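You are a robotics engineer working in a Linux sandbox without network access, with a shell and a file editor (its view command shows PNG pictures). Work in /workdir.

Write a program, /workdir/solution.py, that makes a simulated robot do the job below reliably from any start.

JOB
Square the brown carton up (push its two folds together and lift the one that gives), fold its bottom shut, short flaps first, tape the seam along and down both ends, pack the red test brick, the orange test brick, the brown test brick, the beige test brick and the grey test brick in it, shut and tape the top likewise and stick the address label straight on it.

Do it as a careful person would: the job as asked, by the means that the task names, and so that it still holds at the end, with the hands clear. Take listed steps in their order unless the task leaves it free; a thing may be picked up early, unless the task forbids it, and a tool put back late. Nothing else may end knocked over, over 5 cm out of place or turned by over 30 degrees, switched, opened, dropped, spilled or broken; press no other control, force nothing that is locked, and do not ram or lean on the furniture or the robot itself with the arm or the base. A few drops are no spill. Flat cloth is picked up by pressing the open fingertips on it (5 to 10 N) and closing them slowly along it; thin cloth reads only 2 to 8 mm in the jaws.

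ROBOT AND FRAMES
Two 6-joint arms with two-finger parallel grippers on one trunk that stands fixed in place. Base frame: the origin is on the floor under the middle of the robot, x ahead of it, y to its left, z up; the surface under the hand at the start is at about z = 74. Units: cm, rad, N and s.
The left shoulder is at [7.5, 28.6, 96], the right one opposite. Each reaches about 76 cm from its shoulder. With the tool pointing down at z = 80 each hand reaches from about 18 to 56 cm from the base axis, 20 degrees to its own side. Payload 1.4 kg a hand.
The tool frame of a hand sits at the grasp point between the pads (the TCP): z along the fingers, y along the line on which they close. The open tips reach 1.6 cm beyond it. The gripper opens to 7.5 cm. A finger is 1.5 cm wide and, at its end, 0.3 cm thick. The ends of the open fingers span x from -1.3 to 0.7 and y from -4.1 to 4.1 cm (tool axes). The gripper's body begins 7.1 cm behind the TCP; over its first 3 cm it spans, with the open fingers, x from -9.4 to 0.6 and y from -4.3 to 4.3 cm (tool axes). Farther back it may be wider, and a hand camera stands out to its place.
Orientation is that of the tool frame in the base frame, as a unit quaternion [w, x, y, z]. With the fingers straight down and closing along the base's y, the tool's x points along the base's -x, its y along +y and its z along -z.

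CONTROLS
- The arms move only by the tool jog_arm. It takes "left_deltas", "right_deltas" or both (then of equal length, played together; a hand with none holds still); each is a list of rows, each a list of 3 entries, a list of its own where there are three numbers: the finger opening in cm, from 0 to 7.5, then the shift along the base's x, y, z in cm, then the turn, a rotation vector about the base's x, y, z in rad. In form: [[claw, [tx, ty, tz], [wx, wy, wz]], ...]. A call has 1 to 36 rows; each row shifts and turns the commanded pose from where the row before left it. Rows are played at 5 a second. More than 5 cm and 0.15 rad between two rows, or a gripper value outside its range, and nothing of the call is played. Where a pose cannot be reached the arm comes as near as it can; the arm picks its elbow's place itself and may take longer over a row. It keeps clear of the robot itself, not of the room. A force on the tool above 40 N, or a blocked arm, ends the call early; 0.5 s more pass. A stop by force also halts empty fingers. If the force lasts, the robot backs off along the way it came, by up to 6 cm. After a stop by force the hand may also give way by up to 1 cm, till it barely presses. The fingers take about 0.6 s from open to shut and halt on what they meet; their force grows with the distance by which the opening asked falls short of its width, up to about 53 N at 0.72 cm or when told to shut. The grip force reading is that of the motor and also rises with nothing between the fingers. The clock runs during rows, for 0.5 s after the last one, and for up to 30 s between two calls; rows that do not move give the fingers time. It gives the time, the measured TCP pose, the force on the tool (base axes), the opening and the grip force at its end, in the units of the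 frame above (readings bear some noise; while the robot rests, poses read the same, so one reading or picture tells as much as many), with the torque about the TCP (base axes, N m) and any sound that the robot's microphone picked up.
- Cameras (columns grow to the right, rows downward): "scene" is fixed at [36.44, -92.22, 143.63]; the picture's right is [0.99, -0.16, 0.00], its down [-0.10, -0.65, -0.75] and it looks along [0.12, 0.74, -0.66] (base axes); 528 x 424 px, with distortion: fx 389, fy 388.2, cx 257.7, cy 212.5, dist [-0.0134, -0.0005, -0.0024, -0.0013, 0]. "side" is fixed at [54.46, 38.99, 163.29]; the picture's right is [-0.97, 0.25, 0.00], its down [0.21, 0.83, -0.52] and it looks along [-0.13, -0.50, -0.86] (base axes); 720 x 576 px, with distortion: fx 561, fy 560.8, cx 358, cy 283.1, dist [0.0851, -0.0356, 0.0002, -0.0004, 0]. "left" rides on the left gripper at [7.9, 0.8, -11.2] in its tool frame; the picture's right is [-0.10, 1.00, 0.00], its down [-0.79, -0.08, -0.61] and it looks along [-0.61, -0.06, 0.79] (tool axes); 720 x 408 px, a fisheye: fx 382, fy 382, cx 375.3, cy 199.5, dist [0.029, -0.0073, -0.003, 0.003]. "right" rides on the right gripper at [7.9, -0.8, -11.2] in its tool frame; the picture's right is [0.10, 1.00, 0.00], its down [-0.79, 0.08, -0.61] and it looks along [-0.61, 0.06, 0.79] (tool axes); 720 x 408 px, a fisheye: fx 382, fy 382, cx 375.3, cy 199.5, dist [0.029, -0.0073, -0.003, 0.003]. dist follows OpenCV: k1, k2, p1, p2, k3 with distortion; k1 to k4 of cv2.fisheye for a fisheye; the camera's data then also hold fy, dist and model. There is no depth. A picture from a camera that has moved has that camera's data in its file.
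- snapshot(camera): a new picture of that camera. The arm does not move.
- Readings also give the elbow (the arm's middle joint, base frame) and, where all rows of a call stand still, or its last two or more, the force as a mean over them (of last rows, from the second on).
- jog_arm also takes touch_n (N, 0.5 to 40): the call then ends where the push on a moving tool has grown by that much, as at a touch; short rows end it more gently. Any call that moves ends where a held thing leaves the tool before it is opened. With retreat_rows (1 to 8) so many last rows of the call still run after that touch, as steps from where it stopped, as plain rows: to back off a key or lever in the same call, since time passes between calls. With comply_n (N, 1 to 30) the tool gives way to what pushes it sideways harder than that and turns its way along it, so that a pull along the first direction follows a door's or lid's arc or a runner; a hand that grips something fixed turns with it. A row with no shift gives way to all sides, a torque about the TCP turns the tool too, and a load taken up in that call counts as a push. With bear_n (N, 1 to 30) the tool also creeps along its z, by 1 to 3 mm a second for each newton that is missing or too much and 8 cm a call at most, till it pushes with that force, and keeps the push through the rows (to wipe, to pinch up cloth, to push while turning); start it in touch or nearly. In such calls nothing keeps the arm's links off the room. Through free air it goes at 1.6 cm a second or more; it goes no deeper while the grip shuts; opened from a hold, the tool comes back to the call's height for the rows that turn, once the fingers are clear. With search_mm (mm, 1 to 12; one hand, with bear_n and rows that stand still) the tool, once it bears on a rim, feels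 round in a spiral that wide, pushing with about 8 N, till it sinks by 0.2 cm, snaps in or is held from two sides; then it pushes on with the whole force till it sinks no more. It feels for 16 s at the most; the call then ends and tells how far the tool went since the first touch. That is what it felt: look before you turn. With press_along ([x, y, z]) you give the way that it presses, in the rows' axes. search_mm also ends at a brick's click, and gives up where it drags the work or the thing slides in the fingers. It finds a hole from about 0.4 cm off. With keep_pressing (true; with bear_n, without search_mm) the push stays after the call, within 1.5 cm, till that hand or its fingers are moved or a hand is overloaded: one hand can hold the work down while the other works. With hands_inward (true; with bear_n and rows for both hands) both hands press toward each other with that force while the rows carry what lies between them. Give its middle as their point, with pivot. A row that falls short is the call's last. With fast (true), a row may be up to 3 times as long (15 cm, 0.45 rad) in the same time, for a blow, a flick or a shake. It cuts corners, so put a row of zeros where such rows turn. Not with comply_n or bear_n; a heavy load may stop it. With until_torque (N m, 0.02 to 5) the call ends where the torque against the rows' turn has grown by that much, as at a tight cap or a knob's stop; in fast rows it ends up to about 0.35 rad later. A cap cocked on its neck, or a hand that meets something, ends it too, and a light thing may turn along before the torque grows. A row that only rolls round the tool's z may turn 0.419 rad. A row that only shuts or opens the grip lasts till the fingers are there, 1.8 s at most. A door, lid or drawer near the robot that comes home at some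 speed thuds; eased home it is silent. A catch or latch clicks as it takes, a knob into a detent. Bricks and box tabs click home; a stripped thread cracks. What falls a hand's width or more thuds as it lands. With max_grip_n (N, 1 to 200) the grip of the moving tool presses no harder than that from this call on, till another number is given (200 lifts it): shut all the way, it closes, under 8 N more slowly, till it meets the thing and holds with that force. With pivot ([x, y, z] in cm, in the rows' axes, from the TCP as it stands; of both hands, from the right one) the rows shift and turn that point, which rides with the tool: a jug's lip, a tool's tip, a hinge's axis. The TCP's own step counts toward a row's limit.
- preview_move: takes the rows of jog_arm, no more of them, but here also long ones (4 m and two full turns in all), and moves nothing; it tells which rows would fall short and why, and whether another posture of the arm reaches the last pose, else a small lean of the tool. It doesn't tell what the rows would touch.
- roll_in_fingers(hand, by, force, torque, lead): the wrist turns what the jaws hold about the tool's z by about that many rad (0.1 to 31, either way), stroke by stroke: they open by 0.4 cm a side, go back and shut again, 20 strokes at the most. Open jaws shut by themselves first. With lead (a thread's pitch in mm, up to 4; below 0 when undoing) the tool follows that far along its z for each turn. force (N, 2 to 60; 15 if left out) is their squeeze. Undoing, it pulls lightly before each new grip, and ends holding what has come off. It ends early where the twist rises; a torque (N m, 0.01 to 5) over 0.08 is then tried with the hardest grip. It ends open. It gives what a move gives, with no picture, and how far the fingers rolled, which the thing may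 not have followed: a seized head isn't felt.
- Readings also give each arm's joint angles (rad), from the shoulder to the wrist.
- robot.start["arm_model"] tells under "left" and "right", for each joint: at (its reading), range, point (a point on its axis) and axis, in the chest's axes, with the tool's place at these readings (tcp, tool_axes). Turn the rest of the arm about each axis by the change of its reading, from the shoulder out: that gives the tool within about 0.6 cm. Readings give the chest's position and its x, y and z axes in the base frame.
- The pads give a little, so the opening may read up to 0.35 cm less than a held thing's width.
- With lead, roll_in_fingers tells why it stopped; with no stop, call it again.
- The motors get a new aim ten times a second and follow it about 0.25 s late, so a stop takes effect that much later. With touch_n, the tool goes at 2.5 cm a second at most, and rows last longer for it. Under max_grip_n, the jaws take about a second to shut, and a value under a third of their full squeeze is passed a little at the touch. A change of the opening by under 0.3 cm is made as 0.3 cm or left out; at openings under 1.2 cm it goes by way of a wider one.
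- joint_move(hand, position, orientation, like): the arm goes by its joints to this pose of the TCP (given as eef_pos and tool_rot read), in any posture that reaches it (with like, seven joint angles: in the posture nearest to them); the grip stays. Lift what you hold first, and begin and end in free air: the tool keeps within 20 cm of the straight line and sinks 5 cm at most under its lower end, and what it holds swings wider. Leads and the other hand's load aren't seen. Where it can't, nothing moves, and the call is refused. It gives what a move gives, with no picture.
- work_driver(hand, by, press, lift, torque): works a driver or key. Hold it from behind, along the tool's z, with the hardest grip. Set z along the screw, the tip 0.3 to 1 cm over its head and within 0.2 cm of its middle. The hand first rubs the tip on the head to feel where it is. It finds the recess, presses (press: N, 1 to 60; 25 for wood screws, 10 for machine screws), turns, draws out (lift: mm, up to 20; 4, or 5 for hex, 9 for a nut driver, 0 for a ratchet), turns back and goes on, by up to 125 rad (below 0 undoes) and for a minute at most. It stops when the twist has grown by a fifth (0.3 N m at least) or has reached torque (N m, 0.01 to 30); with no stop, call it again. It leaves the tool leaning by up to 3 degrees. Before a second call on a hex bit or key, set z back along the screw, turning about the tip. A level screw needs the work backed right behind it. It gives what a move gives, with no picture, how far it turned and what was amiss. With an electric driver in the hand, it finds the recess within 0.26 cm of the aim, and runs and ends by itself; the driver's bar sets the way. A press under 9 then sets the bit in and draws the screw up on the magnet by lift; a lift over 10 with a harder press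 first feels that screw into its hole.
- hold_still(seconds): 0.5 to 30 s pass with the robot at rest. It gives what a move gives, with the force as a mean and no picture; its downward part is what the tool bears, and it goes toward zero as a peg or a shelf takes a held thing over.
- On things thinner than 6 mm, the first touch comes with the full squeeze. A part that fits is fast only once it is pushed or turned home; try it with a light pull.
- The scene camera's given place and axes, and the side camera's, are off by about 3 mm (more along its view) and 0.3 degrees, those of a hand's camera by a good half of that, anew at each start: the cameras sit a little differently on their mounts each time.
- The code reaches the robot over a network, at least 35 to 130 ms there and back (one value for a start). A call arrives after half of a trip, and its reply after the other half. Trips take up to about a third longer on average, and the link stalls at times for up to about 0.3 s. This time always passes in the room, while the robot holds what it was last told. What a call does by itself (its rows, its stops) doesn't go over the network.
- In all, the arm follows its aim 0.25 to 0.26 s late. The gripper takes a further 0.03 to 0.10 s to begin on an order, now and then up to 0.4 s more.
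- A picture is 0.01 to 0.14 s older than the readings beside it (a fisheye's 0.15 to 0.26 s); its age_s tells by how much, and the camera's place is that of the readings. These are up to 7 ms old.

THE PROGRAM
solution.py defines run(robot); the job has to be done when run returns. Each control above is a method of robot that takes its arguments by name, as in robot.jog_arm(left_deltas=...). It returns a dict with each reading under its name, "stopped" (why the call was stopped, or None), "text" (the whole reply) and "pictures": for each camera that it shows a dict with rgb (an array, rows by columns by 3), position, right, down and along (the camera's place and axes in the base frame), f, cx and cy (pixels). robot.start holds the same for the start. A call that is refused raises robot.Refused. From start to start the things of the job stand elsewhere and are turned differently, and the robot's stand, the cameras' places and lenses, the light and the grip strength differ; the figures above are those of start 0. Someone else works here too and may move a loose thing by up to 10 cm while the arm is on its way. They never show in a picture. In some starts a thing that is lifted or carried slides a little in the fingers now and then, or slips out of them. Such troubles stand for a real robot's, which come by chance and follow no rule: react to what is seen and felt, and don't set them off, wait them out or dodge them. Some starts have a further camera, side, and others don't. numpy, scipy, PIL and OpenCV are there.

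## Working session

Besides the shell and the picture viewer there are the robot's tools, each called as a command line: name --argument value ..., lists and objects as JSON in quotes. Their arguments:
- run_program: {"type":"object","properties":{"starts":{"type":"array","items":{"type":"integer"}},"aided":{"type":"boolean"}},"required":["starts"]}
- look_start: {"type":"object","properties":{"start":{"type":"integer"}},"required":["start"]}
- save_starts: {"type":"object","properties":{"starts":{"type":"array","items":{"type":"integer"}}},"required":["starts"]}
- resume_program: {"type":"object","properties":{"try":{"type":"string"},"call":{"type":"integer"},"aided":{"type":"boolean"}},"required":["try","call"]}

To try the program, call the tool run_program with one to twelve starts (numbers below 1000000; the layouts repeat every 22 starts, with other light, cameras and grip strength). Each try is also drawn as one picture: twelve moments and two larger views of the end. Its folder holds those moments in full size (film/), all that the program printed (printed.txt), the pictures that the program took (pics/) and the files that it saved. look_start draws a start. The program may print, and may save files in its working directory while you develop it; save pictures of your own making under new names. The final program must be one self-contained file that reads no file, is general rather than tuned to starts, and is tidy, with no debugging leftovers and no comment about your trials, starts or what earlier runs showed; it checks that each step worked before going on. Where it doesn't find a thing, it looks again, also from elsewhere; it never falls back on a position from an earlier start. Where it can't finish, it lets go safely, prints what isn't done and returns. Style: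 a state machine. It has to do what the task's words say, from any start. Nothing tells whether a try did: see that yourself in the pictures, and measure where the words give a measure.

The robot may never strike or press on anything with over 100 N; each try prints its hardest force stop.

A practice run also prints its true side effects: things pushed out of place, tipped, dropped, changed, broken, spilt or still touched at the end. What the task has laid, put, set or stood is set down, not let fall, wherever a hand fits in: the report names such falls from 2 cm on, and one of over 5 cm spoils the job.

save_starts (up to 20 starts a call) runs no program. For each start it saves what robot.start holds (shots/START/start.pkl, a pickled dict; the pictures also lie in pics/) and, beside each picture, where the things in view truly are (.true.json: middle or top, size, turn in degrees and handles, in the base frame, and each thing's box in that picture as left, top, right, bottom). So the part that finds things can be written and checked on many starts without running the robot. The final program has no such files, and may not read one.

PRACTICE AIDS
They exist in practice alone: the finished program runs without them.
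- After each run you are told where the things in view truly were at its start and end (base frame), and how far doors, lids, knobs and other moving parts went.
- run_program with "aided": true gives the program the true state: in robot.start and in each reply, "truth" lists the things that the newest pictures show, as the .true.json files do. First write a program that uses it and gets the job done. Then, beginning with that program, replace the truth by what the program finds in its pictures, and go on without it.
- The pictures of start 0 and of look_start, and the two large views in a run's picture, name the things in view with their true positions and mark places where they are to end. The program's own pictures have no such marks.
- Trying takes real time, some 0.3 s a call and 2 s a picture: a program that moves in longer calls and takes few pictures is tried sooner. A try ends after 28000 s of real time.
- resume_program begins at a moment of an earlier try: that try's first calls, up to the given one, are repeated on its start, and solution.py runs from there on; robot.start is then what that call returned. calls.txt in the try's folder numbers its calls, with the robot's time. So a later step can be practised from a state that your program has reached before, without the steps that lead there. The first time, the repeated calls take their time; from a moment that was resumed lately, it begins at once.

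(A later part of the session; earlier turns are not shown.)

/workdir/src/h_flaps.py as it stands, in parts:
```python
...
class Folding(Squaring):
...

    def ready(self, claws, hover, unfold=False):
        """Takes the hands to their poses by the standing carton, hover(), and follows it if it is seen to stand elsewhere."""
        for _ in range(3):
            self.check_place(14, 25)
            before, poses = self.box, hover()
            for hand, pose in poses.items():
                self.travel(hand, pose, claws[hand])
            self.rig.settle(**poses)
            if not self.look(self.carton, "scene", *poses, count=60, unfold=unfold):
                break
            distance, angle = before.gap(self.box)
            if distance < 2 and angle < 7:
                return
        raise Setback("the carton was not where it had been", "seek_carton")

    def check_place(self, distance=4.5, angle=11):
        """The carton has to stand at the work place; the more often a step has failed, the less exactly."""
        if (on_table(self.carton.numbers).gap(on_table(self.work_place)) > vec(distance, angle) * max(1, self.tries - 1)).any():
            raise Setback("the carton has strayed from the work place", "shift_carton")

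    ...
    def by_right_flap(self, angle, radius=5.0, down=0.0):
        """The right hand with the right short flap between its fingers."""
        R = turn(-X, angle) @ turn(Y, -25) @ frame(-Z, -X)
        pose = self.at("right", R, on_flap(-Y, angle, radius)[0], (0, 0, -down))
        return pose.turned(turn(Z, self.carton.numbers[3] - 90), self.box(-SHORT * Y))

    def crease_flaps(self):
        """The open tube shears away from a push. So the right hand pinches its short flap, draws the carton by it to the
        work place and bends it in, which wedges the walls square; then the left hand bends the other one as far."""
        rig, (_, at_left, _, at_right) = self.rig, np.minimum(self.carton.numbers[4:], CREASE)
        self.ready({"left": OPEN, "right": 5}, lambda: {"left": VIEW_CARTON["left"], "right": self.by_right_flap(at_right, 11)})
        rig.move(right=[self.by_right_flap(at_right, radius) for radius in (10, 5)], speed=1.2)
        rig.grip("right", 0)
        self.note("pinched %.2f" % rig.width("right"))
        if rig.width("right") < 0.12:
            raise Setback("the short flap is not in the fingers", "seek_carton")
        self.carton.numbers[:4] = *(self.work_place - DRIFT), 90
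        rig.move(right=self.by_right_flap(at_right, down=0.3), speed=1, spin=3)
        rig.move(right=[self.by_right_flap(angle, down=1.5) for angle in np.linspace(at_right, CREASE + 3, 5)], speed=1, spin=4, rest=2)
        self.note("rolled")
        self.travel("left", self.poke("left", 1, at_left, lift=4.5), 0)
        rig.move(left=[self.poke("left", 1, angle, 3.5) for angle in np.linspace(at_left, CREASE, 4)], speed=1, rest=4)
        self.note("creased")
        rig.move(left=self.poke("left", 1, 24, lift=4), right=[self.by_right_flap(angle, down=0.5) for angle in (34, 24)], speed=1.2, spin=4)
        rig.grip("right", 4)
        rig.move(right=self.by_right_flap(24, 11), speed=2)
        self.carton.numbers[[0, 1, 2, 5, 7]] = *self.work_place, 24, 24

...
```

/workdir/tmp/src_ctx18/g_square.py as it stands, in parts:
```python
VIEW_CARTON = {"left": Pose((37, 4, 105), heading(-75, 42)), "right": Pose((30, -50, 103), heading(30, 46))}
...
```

```bash
cd /workdir && cat src/i_tape.py src/k_label.py
```

```text
TAIL = 5.8  # how far the roller goes down each end wall
END = LENGTH / 2 + ROLLER
VIEW_END = Pose((46, -64, 99), heading(20, 35) @ turn(Z, -20))  # from here the right hand's camera sees the right end wall


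def held_gun(hand, grip, numbers):
    """The gun in the hand, shifted and turned there by six numbers."""
    return [(hand * nudge(numbers) * grip.inv() * pose, part) for pose, part in GUN]


class Taping(Folding):
    """Taping the seam from the right end wall to the left one, while the left hand holds the carton."""

    def stage_gun(self):
        """Lays the gun where the grip for taping is within reach."""
        if self.reach(WORK, self.gun.numbers) < 4:
            room = blocks_of(self.carton.parts())
            self.move_gun(next((p for p in PARKING[:2] if clearance(body_points(gun_shape(p)), room) > 9), PARKING[1]))

    def gun_at(self, along, height, slope):
        """The gun with its roller at a point over the seam; slope is the handle's, 90 when upright."""
        nose = -(turn(X, slope) @ Y)
        return self.box * Pose((0, along, height), np.column_stack([nose, np.cross(-X, nose), -X]))

    def roller(self, along, height, slope, force=(0, 0)):
        """The command with which the roller presses there, along the seam and upward."""
        gun, arm = self.gun_at(along, height, slope), ARMS["right"]
        return arm.lean(arm.lean(gun * self.gun_grip, self.box.R @ vec(0, *force), gun.p), GUN_WEIGHT * Z, gun(BALANCE))

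    def roller_place(self):
        return (self.box.inv() * self.rig.pose("right") * self.gun_grip.inv()).p

    def roll(self, *steps, speed=0.5, **left):
        """Takes the roller through places, each with its slope and force."""
        stops = self.rig.stops
        ran = self.rig.move(right=[self.roller(*step) for step in steps], speed=speed, spin=3, rest=2, **left)
        self.note("roll %s -> %s rips %d" % (np.round(steps[-1][:3], 1), self.roller_place().round(1), self.rig.heard["rip"]), roller=True)
        if not ran or self.rig.stops > stops or not self.holds_gun():
            raise Setback("the taping was stopped", "seek_carton")

    def give_way(self, side):
        """Takes the carton to have slid as far as the roller, which presses on an end wall, has got."""
        slid = self.roller_place()[1] - side * (END - 0.5)
        self.carton.numbers[:2] += slid * self.box.R[:2, 1]
        if abs(slid) > 3.5:
            raise Setback("the carton slid away under the roller", "seek_carton")

    def sight_gun(self, *place):
        """Holds the roller in free air at a place, and finds how the gun truly sits in the hand and where the carton is."""
        rig, before = self.rig, self.box
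        rig.settle(right=self.gun_at(*place) * self.gun_grip)
        gun = Thing(partial(held_gun, rig.pose("right"), self.gun_grip), np.zeros(6), (0.8, 0.7, 0.5, 2, 4, 2))
        shots = self.eyes.shoot("scene", *HANDS)
        self.eyes.fit([gun], shots, (2.0, 1.5, 1.0, 0.6, 0.4), others=self.carton.parts())
        if not self.eyes.refind(self.carton, shots, 40, gun.parts(), unfold=False) or np.greater(before.gap(self.box), (3, 8)).any():
            raise Setback("the carton was not where it had been", "seek_carton")
        self.eyes.fit([gun, self.carton], shots, (0.5, 0.3), loose=3)
        self.note("gun fit %s %d/%d" % (gun.numbers, gun.matched, gun.seen))
        if gun.sure(30):
            self.gun_grip = self.gun_grip * nudge(gun.numbers).inv()

    def fetch_gun(self):
        if not self.gun_grip:
            self.take_gun(WORK)
        self.travel("right", self.roller(-END - 5, 2, 95))
        self.check_gun()
        self.sight_gun(-END - 5, 2, 95)

    def tape_right_end(self):
        """Presses the tape's end on the wall, against the left hand's push, and rolls up to the edge. The tape is heard
        to come off the roll; if it is not, the roller goes down again and presses harder."""
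        roll, heard = self.roll, self.rig.heard
        for force in (7, 9):
            roll((-END - 2, -TAIL, 107), speed=1.5)
            roll((-END, -TAIL, 107), (-END, -TAIL, 107, (2.5, 0)), (-END, -TAIL, 107, (force, 0)),
                 left=[self.bearing((0, -push, -11)) for push in (2.5, 3.5, force - 1)], speed=0.7)
            self.give_way(-1)
            roll((-END, -TAIL + 0.4, 107, (force, 0)), (-END, -2.5, 107, (force, 0.5)), speed=0.4)
            top = -0.6 + np.clip(-2.5 - self.roller_place()[2], 0, 1.2)
            roll((-END, top, 107, (force, 0.5)), speed=0.4)
            roll((-END, top, 105, (0.5, 0)), left=self.bearing((0, -2, -11)), speed=1)
            if heard["rip"] >= 2:
                return

    def hold(self, back, height, push=0.0):
        """The left fingertips over the far flap, beside the gun's path; back takes them towards the corner."""
        return self.at("left", heading(-131, 12) @ turn(Z, -50), (5 + back / 5, 5.5 + back, height + 0.9), (0, 0, -push))

    def tape_first_third(self):
        """Tapes so much of the top that the flaps stay shut, and moves the left hand out of the gun's way."""
        rig, roll = self.rig, self.roll
        roll((-END - 0.3, 3.2, 98), (-11.1, 3.2, 88), (-11.1, 2.6, 86), speed=0.8)
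        rig.settle(right=self.gun_at(-11.1, 2.6, 86) * self.gun_grip)
        roll((-11.1, 1.37, 86), (-11.1, 1.37, 86, (0, -3)))
        if self.roller_place()[2] < 0.4:
            raise Setback("the roller missed the top", "seek_carton")
        roll((-11.1, 1.37, 86, (0, -8)), (-2, 1.37, 78, (0.5, -8)), speed=0.6)
        back = 1.5 if ARMS["left"].margin(self.hold(1.5, 0)) > 15 else 3
        rig.move(left=[self.at_corner(0, 0), self.at_corner(1.5, 1.5), self.at_corner(2, 6)], claws={"left": CORNER + 0.8}, speed=1.5, rest=0)
        rig.move(left=[self.hold(5, 5), self.hold(back, 2.5)], claws={"left": 0}, speed=1.5, rest=2)
        rig.settle(left=self.hold(back, 2.5))
        rig.move(left=self.hold(back, 0, 3), speed=0.8, rest=2)
        self.bear_down(self.hold(back, 0), 0, 0, -20)

    def tape_top(self):
        """Lifts the roller, sets it on the seam afresh and rolls on to the left edge."""
        self.roll((-2, 1.37, 78), (-2.5, 2.8, 78), speed=1)
        self.sight_gun(-2.5, 2.8, 78)
        self.roll((-3.5, 2.6, 78), (-3.5, 1.37, 78), (-3.5, 1.37, 78, (0, -8)), speed=0.8)
        self.roll((4, 1.37, 60, (0.5, -8)), (9, 1.37, 48, (0.4, -7)), (11.4, 1.37, 42, (0.3, -6)), speed=0.6)

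    def tape_left_end(self):
        """Rolls down the left wall. Only the weight of the left hand holds the carton, so the push starts light."""
        roll, heard = self.roll, self.rig.heard
        roll((11.4, 1.8, 42), (END + 1.2, 1.6, 40), speed=0.8)
        self.sight_gun(END + 1.2, 1.6, 40)
        heard.clear()
        for force in (5.5, 7):
            roll((END + 0.7, -1.5, 40), speed=1)
            roll((END, -1.5, 40), (END, -1.5, 40, (-2.5, 0)), (END, -1.7, 40, (-force, -0.3)), left=[self.bearing((0, push, -20)) for push in (0, 2, 5)])
            self.give_way(1)
            roll((END, -TAIL, 40, (-force, -0.3)), speed=0.4)
            self.give_way(1)
            if heard["rip"] >= 2:
                return
            roll((END + 0.7, -TAIL, 40), left=self.bearing((0, 0, -20)), speed=1)

    def cut_tape(self):
        """Tilts the blade into the tape, lets the carton go and draws the gun away."""
        rig, roll = self.rig, self.roll
        for slope in (50, 58):
            if not rig.heard["snap"]:
                roll((END, -TAIL, slope, (-3, 0)), speed=1)
        roll((END + 0.7, -TAIL, 45), left=self.bearing((0, 0, -6)), speed=1)
        rig.move(left=[self.rest, self.rest.shifted(3 * Z)], speed=1)
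        rig.move(left=[self.hold(6, 6), self.at("left", heading(-110, 20), (14, 26, 12)), Pose((44, 22, 100), heading(-70, 25))])
        self.holding = False
        roll((END + 1.5, -TAIL, 62), (END + 6, -TAIL + 1, 70), speed=0.8)
        roll((END + 6, 9, 65), speed=1.5)

    def draw_gun_back(self):
        """Takes the roller off the carton, so that it does not shove it once the left hand lets go."""
        (_, along, height), gun = self.roller_place(), self.rig.pose("right") * self.gun_grip.inv()
        out = self.box.R @ (4 * Z if height > 0.3 else 4 * np.sign(along) * Y)
        self.rig.move(right=[self.with_gun(gun), self.with_gun(gun.shifted(out))], speed=1.5)

    def tape(self):
        if not self.holding:
            return "shut_flaps"
        self.fetch_gun()
        self.rig.heard.clear()
        try:
            self.tape_right_end()
            self.tape_first_third()
            self.tape_top()
            self.tape_left_end()
            self.cut_tape()
        except Setback:
            self.draw_gun_back()
            raise
        self.note("rips %s" % self.rig.heard)

    def stow_gun(self):
        """Lays the gun down again where it was taken from."""
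        if self.gun_grip:
            self.lay_gun(self.gun.numbers)

    def tape_seen(self, shots, along, height, normal):
        """How much more orange the seam's line is at a place than the card on both sides of it, in the best picture of it."""
        points = self.box(np.array([[(v, along, height) for v in row] for row in ((-1.2, -0.4, 0.4, 1.2), (-6, -4.5, 4.5, 6))]))
        steps = []
        for shot in shots:
            pixels = shot.project(points)
            if unit(shot.pose.p - points[0, 1]) @ self.box.R @ normal > 0.2 and shot.sample(shot.free, pixels).min() > 0.99:
                warmth = shot.sample(shot.features, pixels)[..., 1:].sum(-1)
                steps.append(np.median(warmth[0]) - np.median(warmth[1]))
        return max(steps, default=np.inf)

    def check_tape(self):
        """Looks whether the tape runs along the whole seam and down both ends."""
        self.carton.numbers[4:] = 90
        self.travel("right", VIEW_END, OPEN)
        self.rig.wait(0.5)
        shots = self.eyes.shoot("right")
        shots += self.inspect()
        self.eyes.fit([self.carton], shots)
        ends = [self.tape_seen(shots, side * LENGTH / 2, height, side * Y) for side in (-1, 1) for height in (-1.3, -2.3, -3.3)]
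        top = [self.tape_seen(shots, along, BOARD / 2, Z) for along in np.linspace(-10.5, 10.5, 11)]
        self.note("tape seen %s %s" % (np.round(ends, 2), np.round(top, 2)))
        if min(ends + top) < 0.1 and self.tries < 2:
            raise Setback("the tape has not taken everywhere", "shut_flaps")
        self.seams += 1
        return "fetch_label" if self.upright else "lay_over"


LABEL_LENGTH, BITE = 11.4, 1.4  # BITE is how far the fingertips take the label's free edge
LABEL_ACROSS = 3.6  # the label's middle from the seam
LABEL_THIRD = slab((0, LABEL_LENGTH / 3), (-3.8, 3.8), (-0.02, 0.02), "white", 0.6)


def label_grip(side, skew, aside, dip=0.0, rise=0.0):
    """The tool in the label's frame, with one finger under its near edge; side is where the camera goes."""
    return tip(heading(skew, dip, side * (turn(Z, skew) @ Y)), (BITE - LABEL_LENGTH / 2, aside, rise))


def held_label(hand, grip, numbers):
    """The label in the fingers: slid and turned in their plane by three numbers, sagging sideways by a fourth and bent by two more."""
    pinch = Pose((BITE - LABEL_LENGTH / 2 + numbers[0], grip[2] + numbers[1], 0), turn(Z, numbers[2]) @ turn(X, numbers[3]))
    poses = [hand * label_grip(*grip).inv() * pinch * Pose((-BITE, -grip[2], 0))]
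    for bend in numbers[4:]:
        poses.append(poses[-1] * Pose(LABEL_LENGTH / 3 * X, turn(Y, bend)))
    return [(pose, LABEL_THIRD) for pose in poses]


def stuck_label(numbers):
    return [(on_table(numbers, WALL + 2 * BOARD), LABEL)]


class Labelling(Packing):
    """The left hand peels the label off its feeder and lays it on the carton, and the right one rubs it down."""

    def label_place(self, along):
        """The label's frame on the far top flap, with its pinched end to the left."""
        return self.box * level((LABEL_ACROSS, along, BOARD), -90)

    def label_way(self):
        """The grip with which the left hand can both peel the label and lay it, and where along the seam it goes."""
        feeder, blocks = on_table(self.label.numbers, LABEL_HEIGHT), self.surroundings()

        def merit(way):
            *grip, along = way
            pinch, laid = feeder * label_grip(*grip, 18), self.label_place(along) * label_grip(*grip, 22, 0.8)
            poses = pinch, pinch * Pose(-4 * Z), pinch.shifted(feeder.R @ vec(-9.5, 0, 3)), laid, laid.shifted(7 * Z)
            worth = ARMS["left"].margin(*poses) / 10
            if worth > 0:
                balls = np.vstack([arm_balls("left", pose, 3)[-40:] for pose in poses[:3]])
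                worth = min(worth, ease("left", *poses) / 8, clearance(balls, blocks) / 1.5, 1)
            return 2 * worth - abs(grip[1]) / 100 - abs(grip[2]) / 25 - along / 20

        way = max(((side, skew, aside, along) for side in (1, -1) for skew in range(-60, 31, 10)
                   for aside in (0, -2.3 * np.sign(skew)) for along in (0, 2, 4)), key=merit)
        self.note("label way %s %.2f" % (np.round(way, 1), merit(way)))
        return way[:3], way[3]

    def fetch_label(self):
        rig = self.rig
        self.check_place()
        self.label_grip, self.label_along = grip, _ = self.label_way()

        def pinch():
            return on_table(self.label.numbers, LABEL_HEIGHT) * label_grip(*grip, 18)

        if not self.approach("left", self.label, lambda: (pinch() * Pose(-6 * Z)).shifted(2.5 * Z), 3.2, cameras=("left", "scene")):
            raise Setback("the label was not where it had been", "seek_label")
        rig.move(left=pinch() * Pose(-3 * Z), speed=1)
        rig.settle(left=pinch() * Pose(-3 * Z))
        rig.move(left=pinch(), speed=0.6, rest=2)
        self.note("at label", ["left"])
        rig.grip("left", 0)
        back = -on_table(self.label.numbers).R[:, 0]
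        rig.move(left=[pinch().shifted(far * back + rise * Z) for far, rise in ((2.5, 0.4), (9.5, 3), (11, 9))], speed=0.7, rest=3)
        self.loads["left"] = held_label(Pose(), grip, (0, 0, 0, 0, 14, 6))
        if not self.find_held_label():
            rig.grip("left", 3.2)
            self.loads["left"] = []
            raise Setback("the label is not in the fingers", "seek_label")

    def find_held_label(self):
        """How the label sits in the left hand, or None if it isn't there."""
        shape, shots, fits = partial(held_label, self.rig.pose("left"), self.label_grip), self.eyes.shoot("scene", "right"), []
        for yaw, sag in itertools.product((0, -10, 10), (0, -9, 9)):
            fits.append(Thing(shape, (0, 0, yaw, 5 * self.label_grip[2] + sag, 14, 6), (0.6, 0.6, 8, 12, 10, 10)))
            self.eyes.fit(fits[-1:], shots, (2.0, 1.5, 1.2, 0.8, 0.5, 0.3))
        label = max(fits, key=lambda fit: fit.matched ** 2 / max(fit.seen, 1))
        self.note("held label %s %d/%d" % (label.numbers, label.matched, label.seen))
        return label if label.sure(20, 0.45) else None

    def rubber(self, across, along, height=0.0, push=0.0):
        """The right fingertips on the label, at a place from its middle."""
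        return self.at("right", heading(20, 58), (LABEL_ACROSS + across, self.label_along + along, BOARD + height), (0, 0, -push))

    def stick_label(self):
        """Lets the label's drooping end touch first and lays the rest down; the right hand holds it while the left lets go."""
        rig, slid = self.rig, np.zeros(3)

        def laid(height, short=0.0, dip=22):
            off = Pose((BITE - LABEL_LENGTH / 2, self.label_grip[2], 0))
            place = self.label_place(self.label_along) * (off * level((*slid[:2], 0), slid[2]) * off.inv()).inv()
            return place * Pose(short * X) * label_grip(*self.label_grip, dip, height)

        for _ in range(2):
            self.ready({"left": 0, "right": OPEN}, lambda: {"left": laid(9, 1.5, 12), "right": VIEW_CARTON["right"]})
            label = self.find_held_label()
            if not label:
                self.loads["left"] = []
                raise Setback("the label has been lost", "seek_label")
            slid, before = label.numbers[:3] if label.sure(35, 0.68) else slid, slid
            if np.abs((slid - before) / (1, 1, 4)).max() < 1:
                break
        rig.move(left=[laid(6.5, 1.2, 12), laid(3.5, 0.5, 16), laid(0.9)], speed=0.5, spin=3, rest=2)
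        self.note("laid", ["scene", "left"])
        self.loads["left"] = []
        self.travel("right", self.rubber(0, -3.8, 4), 0)
        rig.move(right=[self.rubber(0, -3.8, 0.8), self.rubber(0, -3.8, push=6), self.rubber(0, -2, push=6)], speed=0.6, rest=2)
        rig.grip("left", 1.5)
        self.note("opened", ["scene"])
        rig.move(left=[laid(0.9, -3), laid(4, -8)], speed=0.7)
        self.note("left off", ["scene"])
        self.travel("left", ASIDE["left"], OPEN)

    def rub_label(self):
        """Strokes the label down along its middle and both its sides, then looks whether it lies straight."""
        rig = self.rig
        for across, start in ((0, -2), (-2.6, -2), (2.6, -2)):
            rig.move(right=[self.rubber(across, start, 1), self.rubber(across, start, push=6)], speed=1)
            rig.move(right=[self.rubber(across, along, push=6) for along in (-4.9, 5)], speed=0.8, rest=2)
            rig.move(right=self.rubber(across, 5, 1.5), speed=1.5)
        self.inspect()
        place = self.label_place(self.label_along)
        label = Thing(stuck_label, (*place.p[:2], yaw_of(place)))
        if not self.look(label, "scene", *HANDS, wide=5):
            raise Setback("the label is not seen on the carton", "seek_label")
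        self.note("label on top %s" % np.round([*self.box.inv()(on_table(label.numbers).p)[:2], wrap(label.numbers[2] - yaw_of(place), 180)], 1))
```

```bash
cd /workdir && cat src/j_pack.py; cat dev/x; cat tmp/full.py; cat tmp/t41.py; cat dev/final
```

```text
def lying_shape(numbers):
    """The carton on its side, with its bottom taped and its open top towards the robot."""
    return carton(on_table(numbers) * LYING, SPREAD, SHUT, numbers[3])


def brick_at(numbers):
    return on_table(numbers, BRICK[2] / 2)


def brick_grip(side, lean, offset, skew=0.0, tilt=0.0):
    """The tool in a brick's frame: the camera towards one end (side), the fingers leaning that way and set off along it.

    skew and tilt turn the jaws out of line with the brick, which comes into line as they close."""
    return level((0, 0, 0), 90 - 90 * side) * tip(turn(Z, skew) @ turn(X, tilt) @ turn(Y, -lean) @ frame(-Z, X), (offset, 0, -0.3))


def held_brick(colour, pose, numbers):
    return brick(pose * nudge(numbers), colour)


HOVER = 6.5
ASIDE = {"left": Pose((32, 44, 104), heading(-35, 30)), "right": VIEW_CARTON["right"]}  # where a hand waits for the other
# The bricks lie in one layer, in two rows. A row has its place along the seam and the lean and offset of the grip that
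# fits in there. Each of its slots has a place across the seam, the place that the brick is pushed to, and the hand's tilt.
ROWS = ((-6.0, (-18, 2.0), ((5.1, 5.1, 22), (-0.4, 1.2, 4), (-4.6, -4.6, -9))),
        (4.2, (4, -2.4), ((4.0, 4.0, 22), (-2.4, -2.4, 0))))


class Packing(Taping):
    """Turning the carton upright and putting the bricks in it."""

    def lay_over(self):
        """The fingertips squeeze the end walls near an upper corner; lifted there, the carton swings on to its side."""
        rig, y = self.rig, self.work_place[1]
        self.check_place()
        self.squeeze_ends(lambda *push: at_end_walls(self.box * Pose((-6.5, 0, -5)), (-115, 20), (20, 22), *push))
        lifted = (at_end_walls(level((38.5, y - 2, TABLE + 15), 8), (-100, 18), (35, 26)),
                  at_end_walls(level((40, y - 2, TABLE + 22), 6), (-90, 18), (34, 35)))
        rig.move(**in_step(*lifted), speed=1, spin=3, rest=2)
        self.note("lifted", ["scene"])
        end = partial(at_end_walls, level((46, y - 1, TABLE + WIDTH - 2.4), 6), (-90, 18), (40, 28))
        rig.move(**in_step(at_end_walls(level((43.5, y - 1.5, TABLE + 21.5), 6), (-90, 18), (34, 35)), end()), speed=0.7, spin=3, rest=2)
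        self.note("lowered", ["scene"])
        rig.move(**in_step(end(0), end(0, 3)), speed=1, spin=3, rest=2)
        self.carton = Thing(lying_shape, (46, y - 1, 6, 90), (1,))
        self.travel("left", VIEW_CARTON["left"], OPEN)
        if not self.look(self.carton, "left", "scene", count=60):
            raise Setback("the carton does not lie on its side", "seek_carton")

    def stand_upright(self):
        self.tip_up(WALL / 2 + BOARD, 5)
        self.carton, self.upright = standing(True, self.work_place, SPREAD), True
        self.inspect()

    def comfort(self, hand, pose, blocks):
        """1 where a hand has reach and room to spare for a brick, and below 0 where it has not enough."""
        margin = ARMS[hand].margin(pose, pose.shifted(HOVER * Z))
        if margin < 4:
            return margin / 8 - 1
        balls = arm_balls(hand, pose, 6.5)
        return min(margin / 8, ease(hand, pose) / 8, clearance(balls, blocks) / 1.2, clearance(balls[balls[:, 3] > 0.7], ROOM) / 1.2, 1)

    def choose(self, place, blocks, ways):
        """Of the ways to take a brick (cost, hand, grip's numbers, ...), the best one and its merit."""
        best = (-np.inf, None)
        for cost, hand, grip, *rest in sorted(ways, key=lambda way: way[0]):
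            if 1 - cost <= best[0]:
                break
            merit = self.comfort(hand, brick_at(place) * brick_grip(*grip), blocks) - cost
            best = max(best, (merit, (hand, grip, *rest)), key=lambda way: way[0])
        return best

    def packing_grips(self):
        """The ways in which the right hand can take a brick so that it goes into a row that is not yet full."""
        return [(abs(skew) / 60 + abs(more) / 30, "right", (side, lean + more, offset, skew), row)
                for row, (_, (lean, offset), slots) in enumerate(ROWS) if list(self.packed.values()).count(row) < len(slots)
                for side in (1, -1) for skew in (0, 12, -12) for more in (0, 6, -6)]

    def scoop(self, hand, pose):
        """With tilted jaws, the lower fingertip slides up to the brick on the table, so that the upper one gets well behind it."""
        rise = pose.R[2, 1]
        across = unit(pose.R[:, 1] * (rise, rise, 0))
        low = ARMS[hand].lean(pose.shifted((2.5 * abs(rise) - 1.3) * Z), -2 * Z)
        self.rig.move(**{hand: [pose.shifted(height * Z - 0.6 * across) for height in (3.5, 1.3)]}, speed=1.2, rest=0)
        self.rig.move(**{hand: [low.shifted(-0.6 * across), low.shifted(1.0 * across)]}, speed=0.4, rest=2)

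    def pick_brick(self, colour, hand, grip):
        rig, thing = self.rig, self.bricks[colour]
        claw = min(OPEN, 6.5 + np.abs(grip[3:]).sum() / 16)
        before = brick_at(thing.numbers)
        self.travel(other(hand), ASIDE[other(hand)], OPEN)
        self.travel(hand, (before * brick_grip(*grip)).shifted(HOVER * Z), claw)
        rig.settle(**{hand: (before * brick_grip(*grip)).shifted(HOVER * Z)})
        rest = [one for one in self.bricks.values() if one is not thing]
        found = self.look(thing, hand, wide=18, others=self.carton.parts() + [part for one in rest for part in one.parts()])
        if not found or any(np.linalg.norm(one.numbers[:2] - thing.numbers[:2]) < 3.5 for one in rest):
            raise Setback(f"the {colour} brick was not where it had been", "seek_bricks")
        if np.greater(before.gap(brick_at(thing.numbers)), (2, 12)).any():
            raise Setback(f"the {colour} brick has been moved")
        pose = brick_at(thing.numbers) * brick_grip(*grip)
        if abs(pose.R[2, 1]) < 0.2:
            rig.move(**{hand: [pose.shifted(3.5 * Z), pose]}, speed=1.2, rest=2)
        else:
            self.scoop(hand, pose)
        rig.grip(hand, 0)
        self.loads[hand], self.brick_grip = brick(brick_grip(*grip[:3]).inv(), colour), grip[:3]
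        if rig.width(hand) > 2.8:
            rig.move(**{hand: pose.shifted(4.5 * Z)}, speed=1.5)
        self.note("picked %s w%.2f" % (colour, rig.width(hand)))
        self.check_brick(hand)

    def check_brick(self, hand):
        if not 2.8 < self.rig.width(hand) < 5.2 or "left the tool" in self.rig.last["text"]:
            self.rig.grip(hand, 6.5)
            self.loads[hand] = []
            raise Setback("the brick is not in the hand", "seek_bricks")

    def pass_brick(self, colour, blocks):
        """Picks a brick up, to be set down where the right hand can take it for packing."""
        thing = self.bricks[colour]
        ways = [(abs(lean) / 150 + abs(offset) / 20 + abs(skew) / 60 + abs(tilt) / 45 + self.tries % 3 * (side == 1) / 10, hand, (side, lean, offset, skew, tilt))
                for hand in HANDS for side in (1, -1) for lean in (0, 15, -15, 30, -30, -45) for offset in (0, 2.2, -2.2)
                for skew in (0, 14, -14, 28, -28) for tilt in (0, 8, -8, 16, -16, 24, -24)]
        merit, (hand, grip) = self.choose(thing.numbers, blocks, ways)
        best = (-np.inf, None)
        for x, y in sorted(itertools.product(range(35, 54, 3), range(-9, 16, 3)), key=lambda p: math.hypot(p[0] - 40, p[1] - 1)):
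            for yaw in sorted(range(0, 360, 20), key=lambda a: abs(wrap(a - thing.numbers[2]))):
                points = body_points(brick_shape(colour, (x, y, yaw))[:1])
                worth = min(points[:, 0].min() - 32.5, self.comfort(hand, brick_at((x, y, yaw)) * brick_grip(*grip[:3]), blocks))
                if worth > best[0]:
                    worth = min(worth, clearance(points, blocks) / 2.5, self.choose((x, y, yaw), blocks, self.packing_grips())[0])
                    best = max(best, (worth, vec(x, y, yaw)), key=lambda spot: spot[0])
            if best[0] > 0.9:
                break
        self.note("pass %s %s %s %.2f to %s %.2f" % (colour, hand, grip, merit, best[1], best[0]))
        self.pick_brick(colour, hand, grip)
        self.errand = colour, hand, best[1]

    def lay_brick_down(self, colour, blocks):
        """Tips a brick that stands on end over with the closed fingertips, towards free table."""
        x, y, yaw = self.bricks[colour].numbers

        def stroke(way, spin, lean):
            R = turn(Z, spin) @ turn(Y, lean) @ frame(-Z, X)
            return [level((x, y, TABLE), way) * tip(R, (along, 0, height)) for along, height in ((-5.5, 12), (-5.5, 7.3), (3.2, 7.3), (3.2, 12))]

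        def merit(choice):
            hand, way, spin, lean = choice
            lands = on_table((x, y, way))(6.5 * X)
            points = body_points(brick_shape(colour, (*lands[:2], way)))
            room = min(points[:, 0].min() - 30, clearance(points, blocks), *(self.comfort(hand, pose, blocks) for pose in stroke(way, spin, lean)[1:3]))
            return room - math.hypot(lands[0] - 45, lands[1] - 5) / 100 - abs(lean) / 200

        hand, *way = sorted(itertools.product(HANDS, (yaw, yaw + 180), (0, 90, 180, 270), (0, 20, -20)), key=merit)[-1 - self.tries // 2]
        self.note("tip %s %s %s %.2f" % (colour, hand, way, merit((hand, *way))))
        self.travel(other(hand), ASIDE[other(hand)], OPEN)
        self.travel(hand, stroke(*way)[0], 0)
        self.rig.settle(**{hand: stroke(*way)[0]})
        self.rig.move(**{hand: stroke(*way)}, speed=1)

    def set_brick(self):
        """Sets the brick that is being passed down on the table."""
        rig, (colour, hand, place) = self.rig, self.errand
        pose = brick_at(place) * brick_grip(*self.brick_grip)
        self.check_brick(hand)
        self.travel(hand, pose.shifted(4.5 * Z))
        self.check_brick(hand)
        rig.settle(**{hand: pose.shifted(4.5 * Z)})
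        rig.move(**{hand: pose.shifted(1.2 * Z)}, speed=1.2, rest=0)
        rig.move(**{hand: pose.shifted(-0.3 * Z)}, speed=0.4, rest=2)
        rig.grip(hand, 6.5)
        self.loads[hand], self.bricks[colour].numbers = [], place.copy()
        self.visits[colour] += 1
        rig.move(**{hand: pose.shifted(HOVER * Z)}, speed=2)

    def put_brick(self):
        """Lowers the brick in the right hand between the open flaps and sets it on the carton's floor."""
        rig, (colour, row) = self.rig, self.errand
        along, (lean, offset), slots = ROWS[row]
        across, pushed, tilt = slots[list(self.packed.values()).count(row)]
        grip = brick_grip(1, lean, offset)

        def lying(across, along, height, tilt):
            edge = BRICK[1] / 2 * abs(math.sin(math.radians(tilt)))
            return self.box * Pose((across, along, BOARD - WALL + BRICK[2] / 2 + height + 0.85 * edge), turn(Y, -tilt) @ turn(Z, 90))

        def way_in():
            return [lying(1, along / 3, 20.5, 22) * grip, lying(across / 3, along * 0.6, 12, 6 + tilt / 3) * grip,
                    lying(across * 0.8, along * 0.9, 7, tilt) * grip, lying(across, along, 4, tilt) * grip]

        for _ in range(3):
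            before = self.box
            self.check_brick("right")
            self.travel("right", way_in()[0])
            self.check_brick("right")
            rig.settle(right=way_in()[0])
            held = Thing(partial(held_brick, colour, rig.pose("right") * grip.inv()), np.zeros(6), (1, 0.2, 0.7, 3, 8, 3))
            shots = self.eyes.shoot("right", "scene")
            self.eyes.fit([held], shots[:1], (1.5, 1.0, 0.6, 0.3))
            if self.eyes.refind(self.carton, shots, 60, held.parts(), unfold=False) and np.less(before.gap(self.box), (2, 7)).all():
                break
        else:
            raise Setback("the carton was not where it had been", "seek_carton")
        self.note("held %s %d/%d" % (held.numbers, held.matched, held.seen))
        along -= np.clip(held.numbers[0], -1.2, 1.2) / 2 if held.sure(20) else 0
        rig.move(right=way_in()[1:], speed=2, spin=4, rest=0)
        self.check_brick("right")
        rig.move(right=[lying(across, along, 1, tilt) * grip], speed=1, rest=0)
        rig.move(right=[lying(place, along, 0, tilt) * grip for place in (across, pushed)], speed=0.4, rest=2)
        for shift in (1.2, 2.0):
            if (rig.pose("right") * grip.inv()).p[2] > lying(across, along, 1.7, tilt).p[2]:
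                self.note("rides on another")
                rig.move(right=[lying(across - shift, along + shift * (row - 0.5), height, tilt) * grip for height in (2, 0)], speed=0.4, rest=2)
        self.note("down %s" % (self.box.inv() * rig.pose("right") * grip.inv()).p.round(1), ["right"])
        rig.grip("right", 5.3)
        self.loads["right"], self.packed[colour] = [], row
        del self.bricks[colour]
        rig.move(right=rig.aim["right"] * Pose(-3 * Z), speed=1, rest=0)
        rig.move(right=way_in()[-2::-1], speed=2.5)

    def pack(self):
        """Picks up the next brick, for the carton or for a place from which it can be packed."""
        colour = next((colour for colour in BRICK_COLOURS if colour not in self.packed), None)
        if colour is None:
            return "short_flaps"
        self.check_place()
        blocks = self.obstacles(colour) + blocks_of(self.carton.parts())
        if self.bricks[colour].parts()[0][0].p[2] > TABLE + 4:
            self.lay_brick_down(colour, blocks)
            raise Setback(f"the {colour} brick stood on end", "seek_bricks")
        merit, (_, grip, row) = self.choose(self.bricks[colour].numbers, blocks, self.packing_grips())
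        if merit < 0.55 - 0.25 * self.visits[colour]:
            self.pass_brick(colour, blocks)
            return "set_brick"
        self.note("pack %s %s row %d %.2f" % (colour, grip, row, merit))
        self.pick_brick(colour, "right", grip)
        self.errand = colour, row
        return "put_brick"
#!/bin/bash
# usage: dev/x [try call]... < experiment source
cd /workdir; mkdir -p exps; n=$(ls exps | wc -l); cat > exps/e$n.py
R="["; while [ -n "$1" ]; do R="$R(\"$1\", $2), "; shift 2; done; R="$R]"
(cat src/a_base.py src/b_rig.py $(ls src/[c-z]_*.py) dev/harness.py $(ls dev/common.py 2>/dev/null) exps/e$n.py; echo; echo "RESUME = $R") > solution.py; python3 -m py_compile solution.py && echo built e$n
def experiment(spy, rig):
    job = make_job(spy, rig); spy.stop.update(states=(), fails=6)
    state = job.work(); print('== END', state, '#%d' % spy.n)
    if state == 'done': job.leave()
    job.report(state)
exec(open('/workdir/dev/vis.py').read())
class E:
    errors={}
    def shoot(s,*a): return [0]
    def fit(s,t,*a,**k): pass
    def refind(s,*a,**k): return True
def run(s,u,d=(0,0,0),parts='lt'):
    j,r=dry_standing(s,u); j.eyes=E(); r.width=lambda h:0.27; j.carton.numbers[3]=90; j.carton.numbers[4:]=0; j.carton.numbers[:3]+=d; j.check_place=lambda *a:0
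    if 's' in parts: j.short_flaps()
    else: j.carton.numbers[[5,7]]=90
    if 'l' in parts: j.long_flaps()
    else: j.carton.numbers[[4,6]]=50
    true={}; r.pose=lambda h: true.get(h) or r.aim[h]
    play=r.play
    def fake(paths,**o):
        ok=play(paths,**o)
        if 'right' in paths and len(paths['right'])==17: true['right']=j.astride(0)
        else: true.pop('right',0)
        return ok
    r.play=fake; true['left']=None
    ready=j.ready
    def rdy(claws,hover,**k):
        ready(claws,hover,**k)
        if list(claws)==['left']: true['left']=j.at_corner(0,0)
    j.ready=rdy
    def bd(pose,*f): true['left']=pose; j.rest=pose; j.brace(*f)
    j.bear_down=bd
    j.shut_flaps()
    j.give_way=lambda s:0; j.roller_place=lambda: vec(0,-END,1)
    class H(Counter):
        def __getitem__(s,k): s.n=getattr(s,'n',0)+2; return s.n if k=='rip' else s.n%4
    r.heard=H()
    j.tape(); true.clear(); j.stow_gun()
    return j,r
if __name__=='__main__':
  for s,u in ((4,0),(5,0),(4,1),(5,1)):
    j,r=run(s,u,parts='sl')
    r.pose=lambda h:r.aim[h].shifted(j.box.R[:,1]*(3.3 if h=='left' else -3.3))
    j.carton.numbers[:3]+=(2,-4,10); j.broken_off=0; j.shift_carton(); j.note('shifted')
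    if not u: j.lay_over(); j.stand_upright()
    print(s,u,'|'.join(r.out))
#!/usr/bin/env python3
"""Builds the final solution.py from src, without the development notes."""
import glob,re,sys
s=''.join(open(f).read() for f in sorted(glob.glob('/workdir/src/*.py')))
s=''.join(l for l in s.splitlines(True) if 'self.note(' not in l)
out=sys.argv[1] if len(sys.argv)>1 else '/workdir/solution.py'
open(out,'w').write(s); compile(s,out,'exec'); print('built',out,s.count('\n'),'lines')
```

```bash
cd /workdir && python3 - <<'E'
import re
p='src/h_flaps.py'; s=open(p).read()
s=s.replace('''    def ready(self, claws, hover, unfold=False):''','''    def ready(self, claws, hover, unfold=False, anywhere=False):''')
s=s.replace('''            self.check_place(14, 25)
            before''','''            if not anywhere:
                self.check_place(14, 25)
            before''')
s=s.replace('''"right": self.by_right_flap(at_right, 11)})''','''"right": self.by_right_flap(at_right, 11)}, anywhere=True)''')
open(p,'w').write(s)
p='src/k_label.py'; s=open(p).read()
s=s.replace('''"right": VIEW_CARTON["right"]})
            label =''','''"right": VIEW_CARTON["right"]}, anywhere=True)
            label =''')
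open(p,'w').write(s)
E
grep -n anywhere src/*.py; time python3 tmp/t41.py 2>&1 | cut -c1-1500
```

```text
src/d_eyes.py:17:        self.hinges = hinges  # which of the numbers are angles of folds, to be found anywhere between open and shut
src/h_flaps.py:54:    def ready(self, claws, hover, unfold=False, anywhere=False):
src/h_flaps.py:57:            if not anywhere:
src/h_flaps.py:123:        self.ready({"left": OPEN, "right": 5}, lambda: {"left": VIEW_CARTON["left"], "right": self.by_right_flap(at_right, 11)}, anywhere=True)
src/k_label.py:99:            self.ready({"left": 0, "right": OPEN}, lambda: {"left": laid(9, 1.5, 12), "right": VIEW_CARTON["right"]}, anywhere=True)
4 0 both 30/9/7|right o 99/45/4|left ov 25/26/2|inspect 29/3/4|pinched 49/11/20|follow  70/25/12|follow  72/43/12|far 72 32/99/9|astride 35/12/9|corner  34/99/5|held [- 34/9/8|gun fit 99/9/17|roll [- 99/18/17|roll [- 35/11/17|roll [- 99/11/17|roll [- 99/11/17|roll [- 35/12/17|roll [- 99/19/17|roll [- 99/33/17|roll [- 99/34/16|roll [- 23/52/14|gun fit 99/99/99|roll [- 99/51/22|roll [1 99/34/10|roll [1 99/24/9|gun fit 99/99/99|roll [1 99/25/8|roll [1 28/20/9|roll [1 99/20/11|roll [1 99/22/11|roll [1 99/31/11|roll [1 27/29/9|roll [1 22/31/9|roll [1 99/39/30|rips H( 99/99/99|squeeze 30/0/11|inspect 43/3/11|shifted 99/99/99|squeeze 42/12/19|lifted 42/17/18|lowered 43/21/18|way -1 -12 2 29 10 42/22/20|pinched 99/9/17|stood 99/13/13|inspect 43/3/12
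5 0 both 30/3/7|right o 99/45/5|left ov 29/27/2|inspect 30/3/4|pinched 49/10/20|follow  60/17/12|follow  61/38/12|far 72 40/99/9|astride 36/10/9|corner  34/99/5|held [- 35/9/8|gun fit 99/2/13|roll [- 99/13/13|roll [- 35/7/13|roll [- 99/7/13|roll [- 99/7/13|roll [- 35/8/13|roll [- 99/15/13|roll [- 99/25/13|roll [- 99/27/13|roll [- 14/41/12|gun fit 99/99/99|roll [- 99/39/23|roll [1 99/34/12|roll [1 99/23/11|gun fit 99/99/99|roll [1 99/23/10|roll [1 22/19/10|roll [1 99/19/11|roll [1 99/21/12|roll [1 99/25/13|roll [1 20/25/10|roll [1 13/25/9|roll [1 99/38/35|rips H( 99/99/99|squeeze 30/-13/8|inspect 43/-10/9|shifted 99/99/99|squeeze 49/9/16|lifted 48/14/18|lowered 49/17/18|way 1 12 1 22 9 43/22/20|pinched 99/2/31|stood 99/9/24|inspect 43/5/25
4 1 both 30/10/7|right o 99/59/5|left ov 10/33/2|inspect 12/3/4|pinched 49/14/20|bridged 99/-3/8|started 52/99/8|started 37/99/7|follow  39/-9/4|follow  43/43/9|far 72 21/99/9|astride 24/32/9|corner  34/99/4|held [- 35/9/8|gun fit 99/9/19|roll [- 99/17/19|roll [- 35/11/19|roll [- 99/11/19|roll [- 99/11/19|roll [- 35/12/19|roll [- 99/19/19|roll [- 99/32/19|roll [- 99/33/17|roll [- 23/35/14|gun fit 99/99/99|roll [- 99/36/22|roll [1 99/21/9|roll [1 99/24/8|gun fit 99/99/99|roll [1 99/25/8|roll [1 28/22/8|roll [1 99/18/11|roll [1 99/16/11|roll [1 99/15/11|roll [1 27/15/9|roll [1 22/17/8|roll [1 99/24/29|rips H( 99/99/99|travel right 0.3 via 0 99/3/30|squeeze 28/11/11|inspect 40/3/12|shifted 99/99/99
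5 1 both 30/9/8|right o 99/58/5|left ov 20/40/2|inspect 21/3/4|pinched 49/13/20|bridged 99/-6/8|started 60/99/8|started 45/99/7|follow  47/-12/4|follow  51/44/9|far 72 30/99/9|astride 33/29/9|corner  34/99/4|held [- 35/9/8|gun fit 99/9/15|roll [- 99/13/15|roll [- 36/7/15|roll [- 99/7/15|roll [- 99/7/15|roll [- 36/8/15|roll [- 99/15/15|roll [- 99/25/15|roll [- 99/27/15|roll [- 14/36/13|gun fit 99/99/99|roll [- 99/37/24|roll [1 99/16/12|roll [1 99/17/10|gun fit 99/99/99|roll [1 99/17/9|roll [1 17/14/10|roll [1 99/9/12|roll [1 99/8/12|roll [1 99/8/13|roll [1 16/8/9|roll [1 14/9/8|roll [1 99/19/35|rips H( 99/99/99|travel right 0.8 via 0 99/2/36|squeeze 30/-3/8|inspect 43/0/9|shifted 99/99/99
real	0m22.836s
user	0m22.728s
sys	0m0.204s
```

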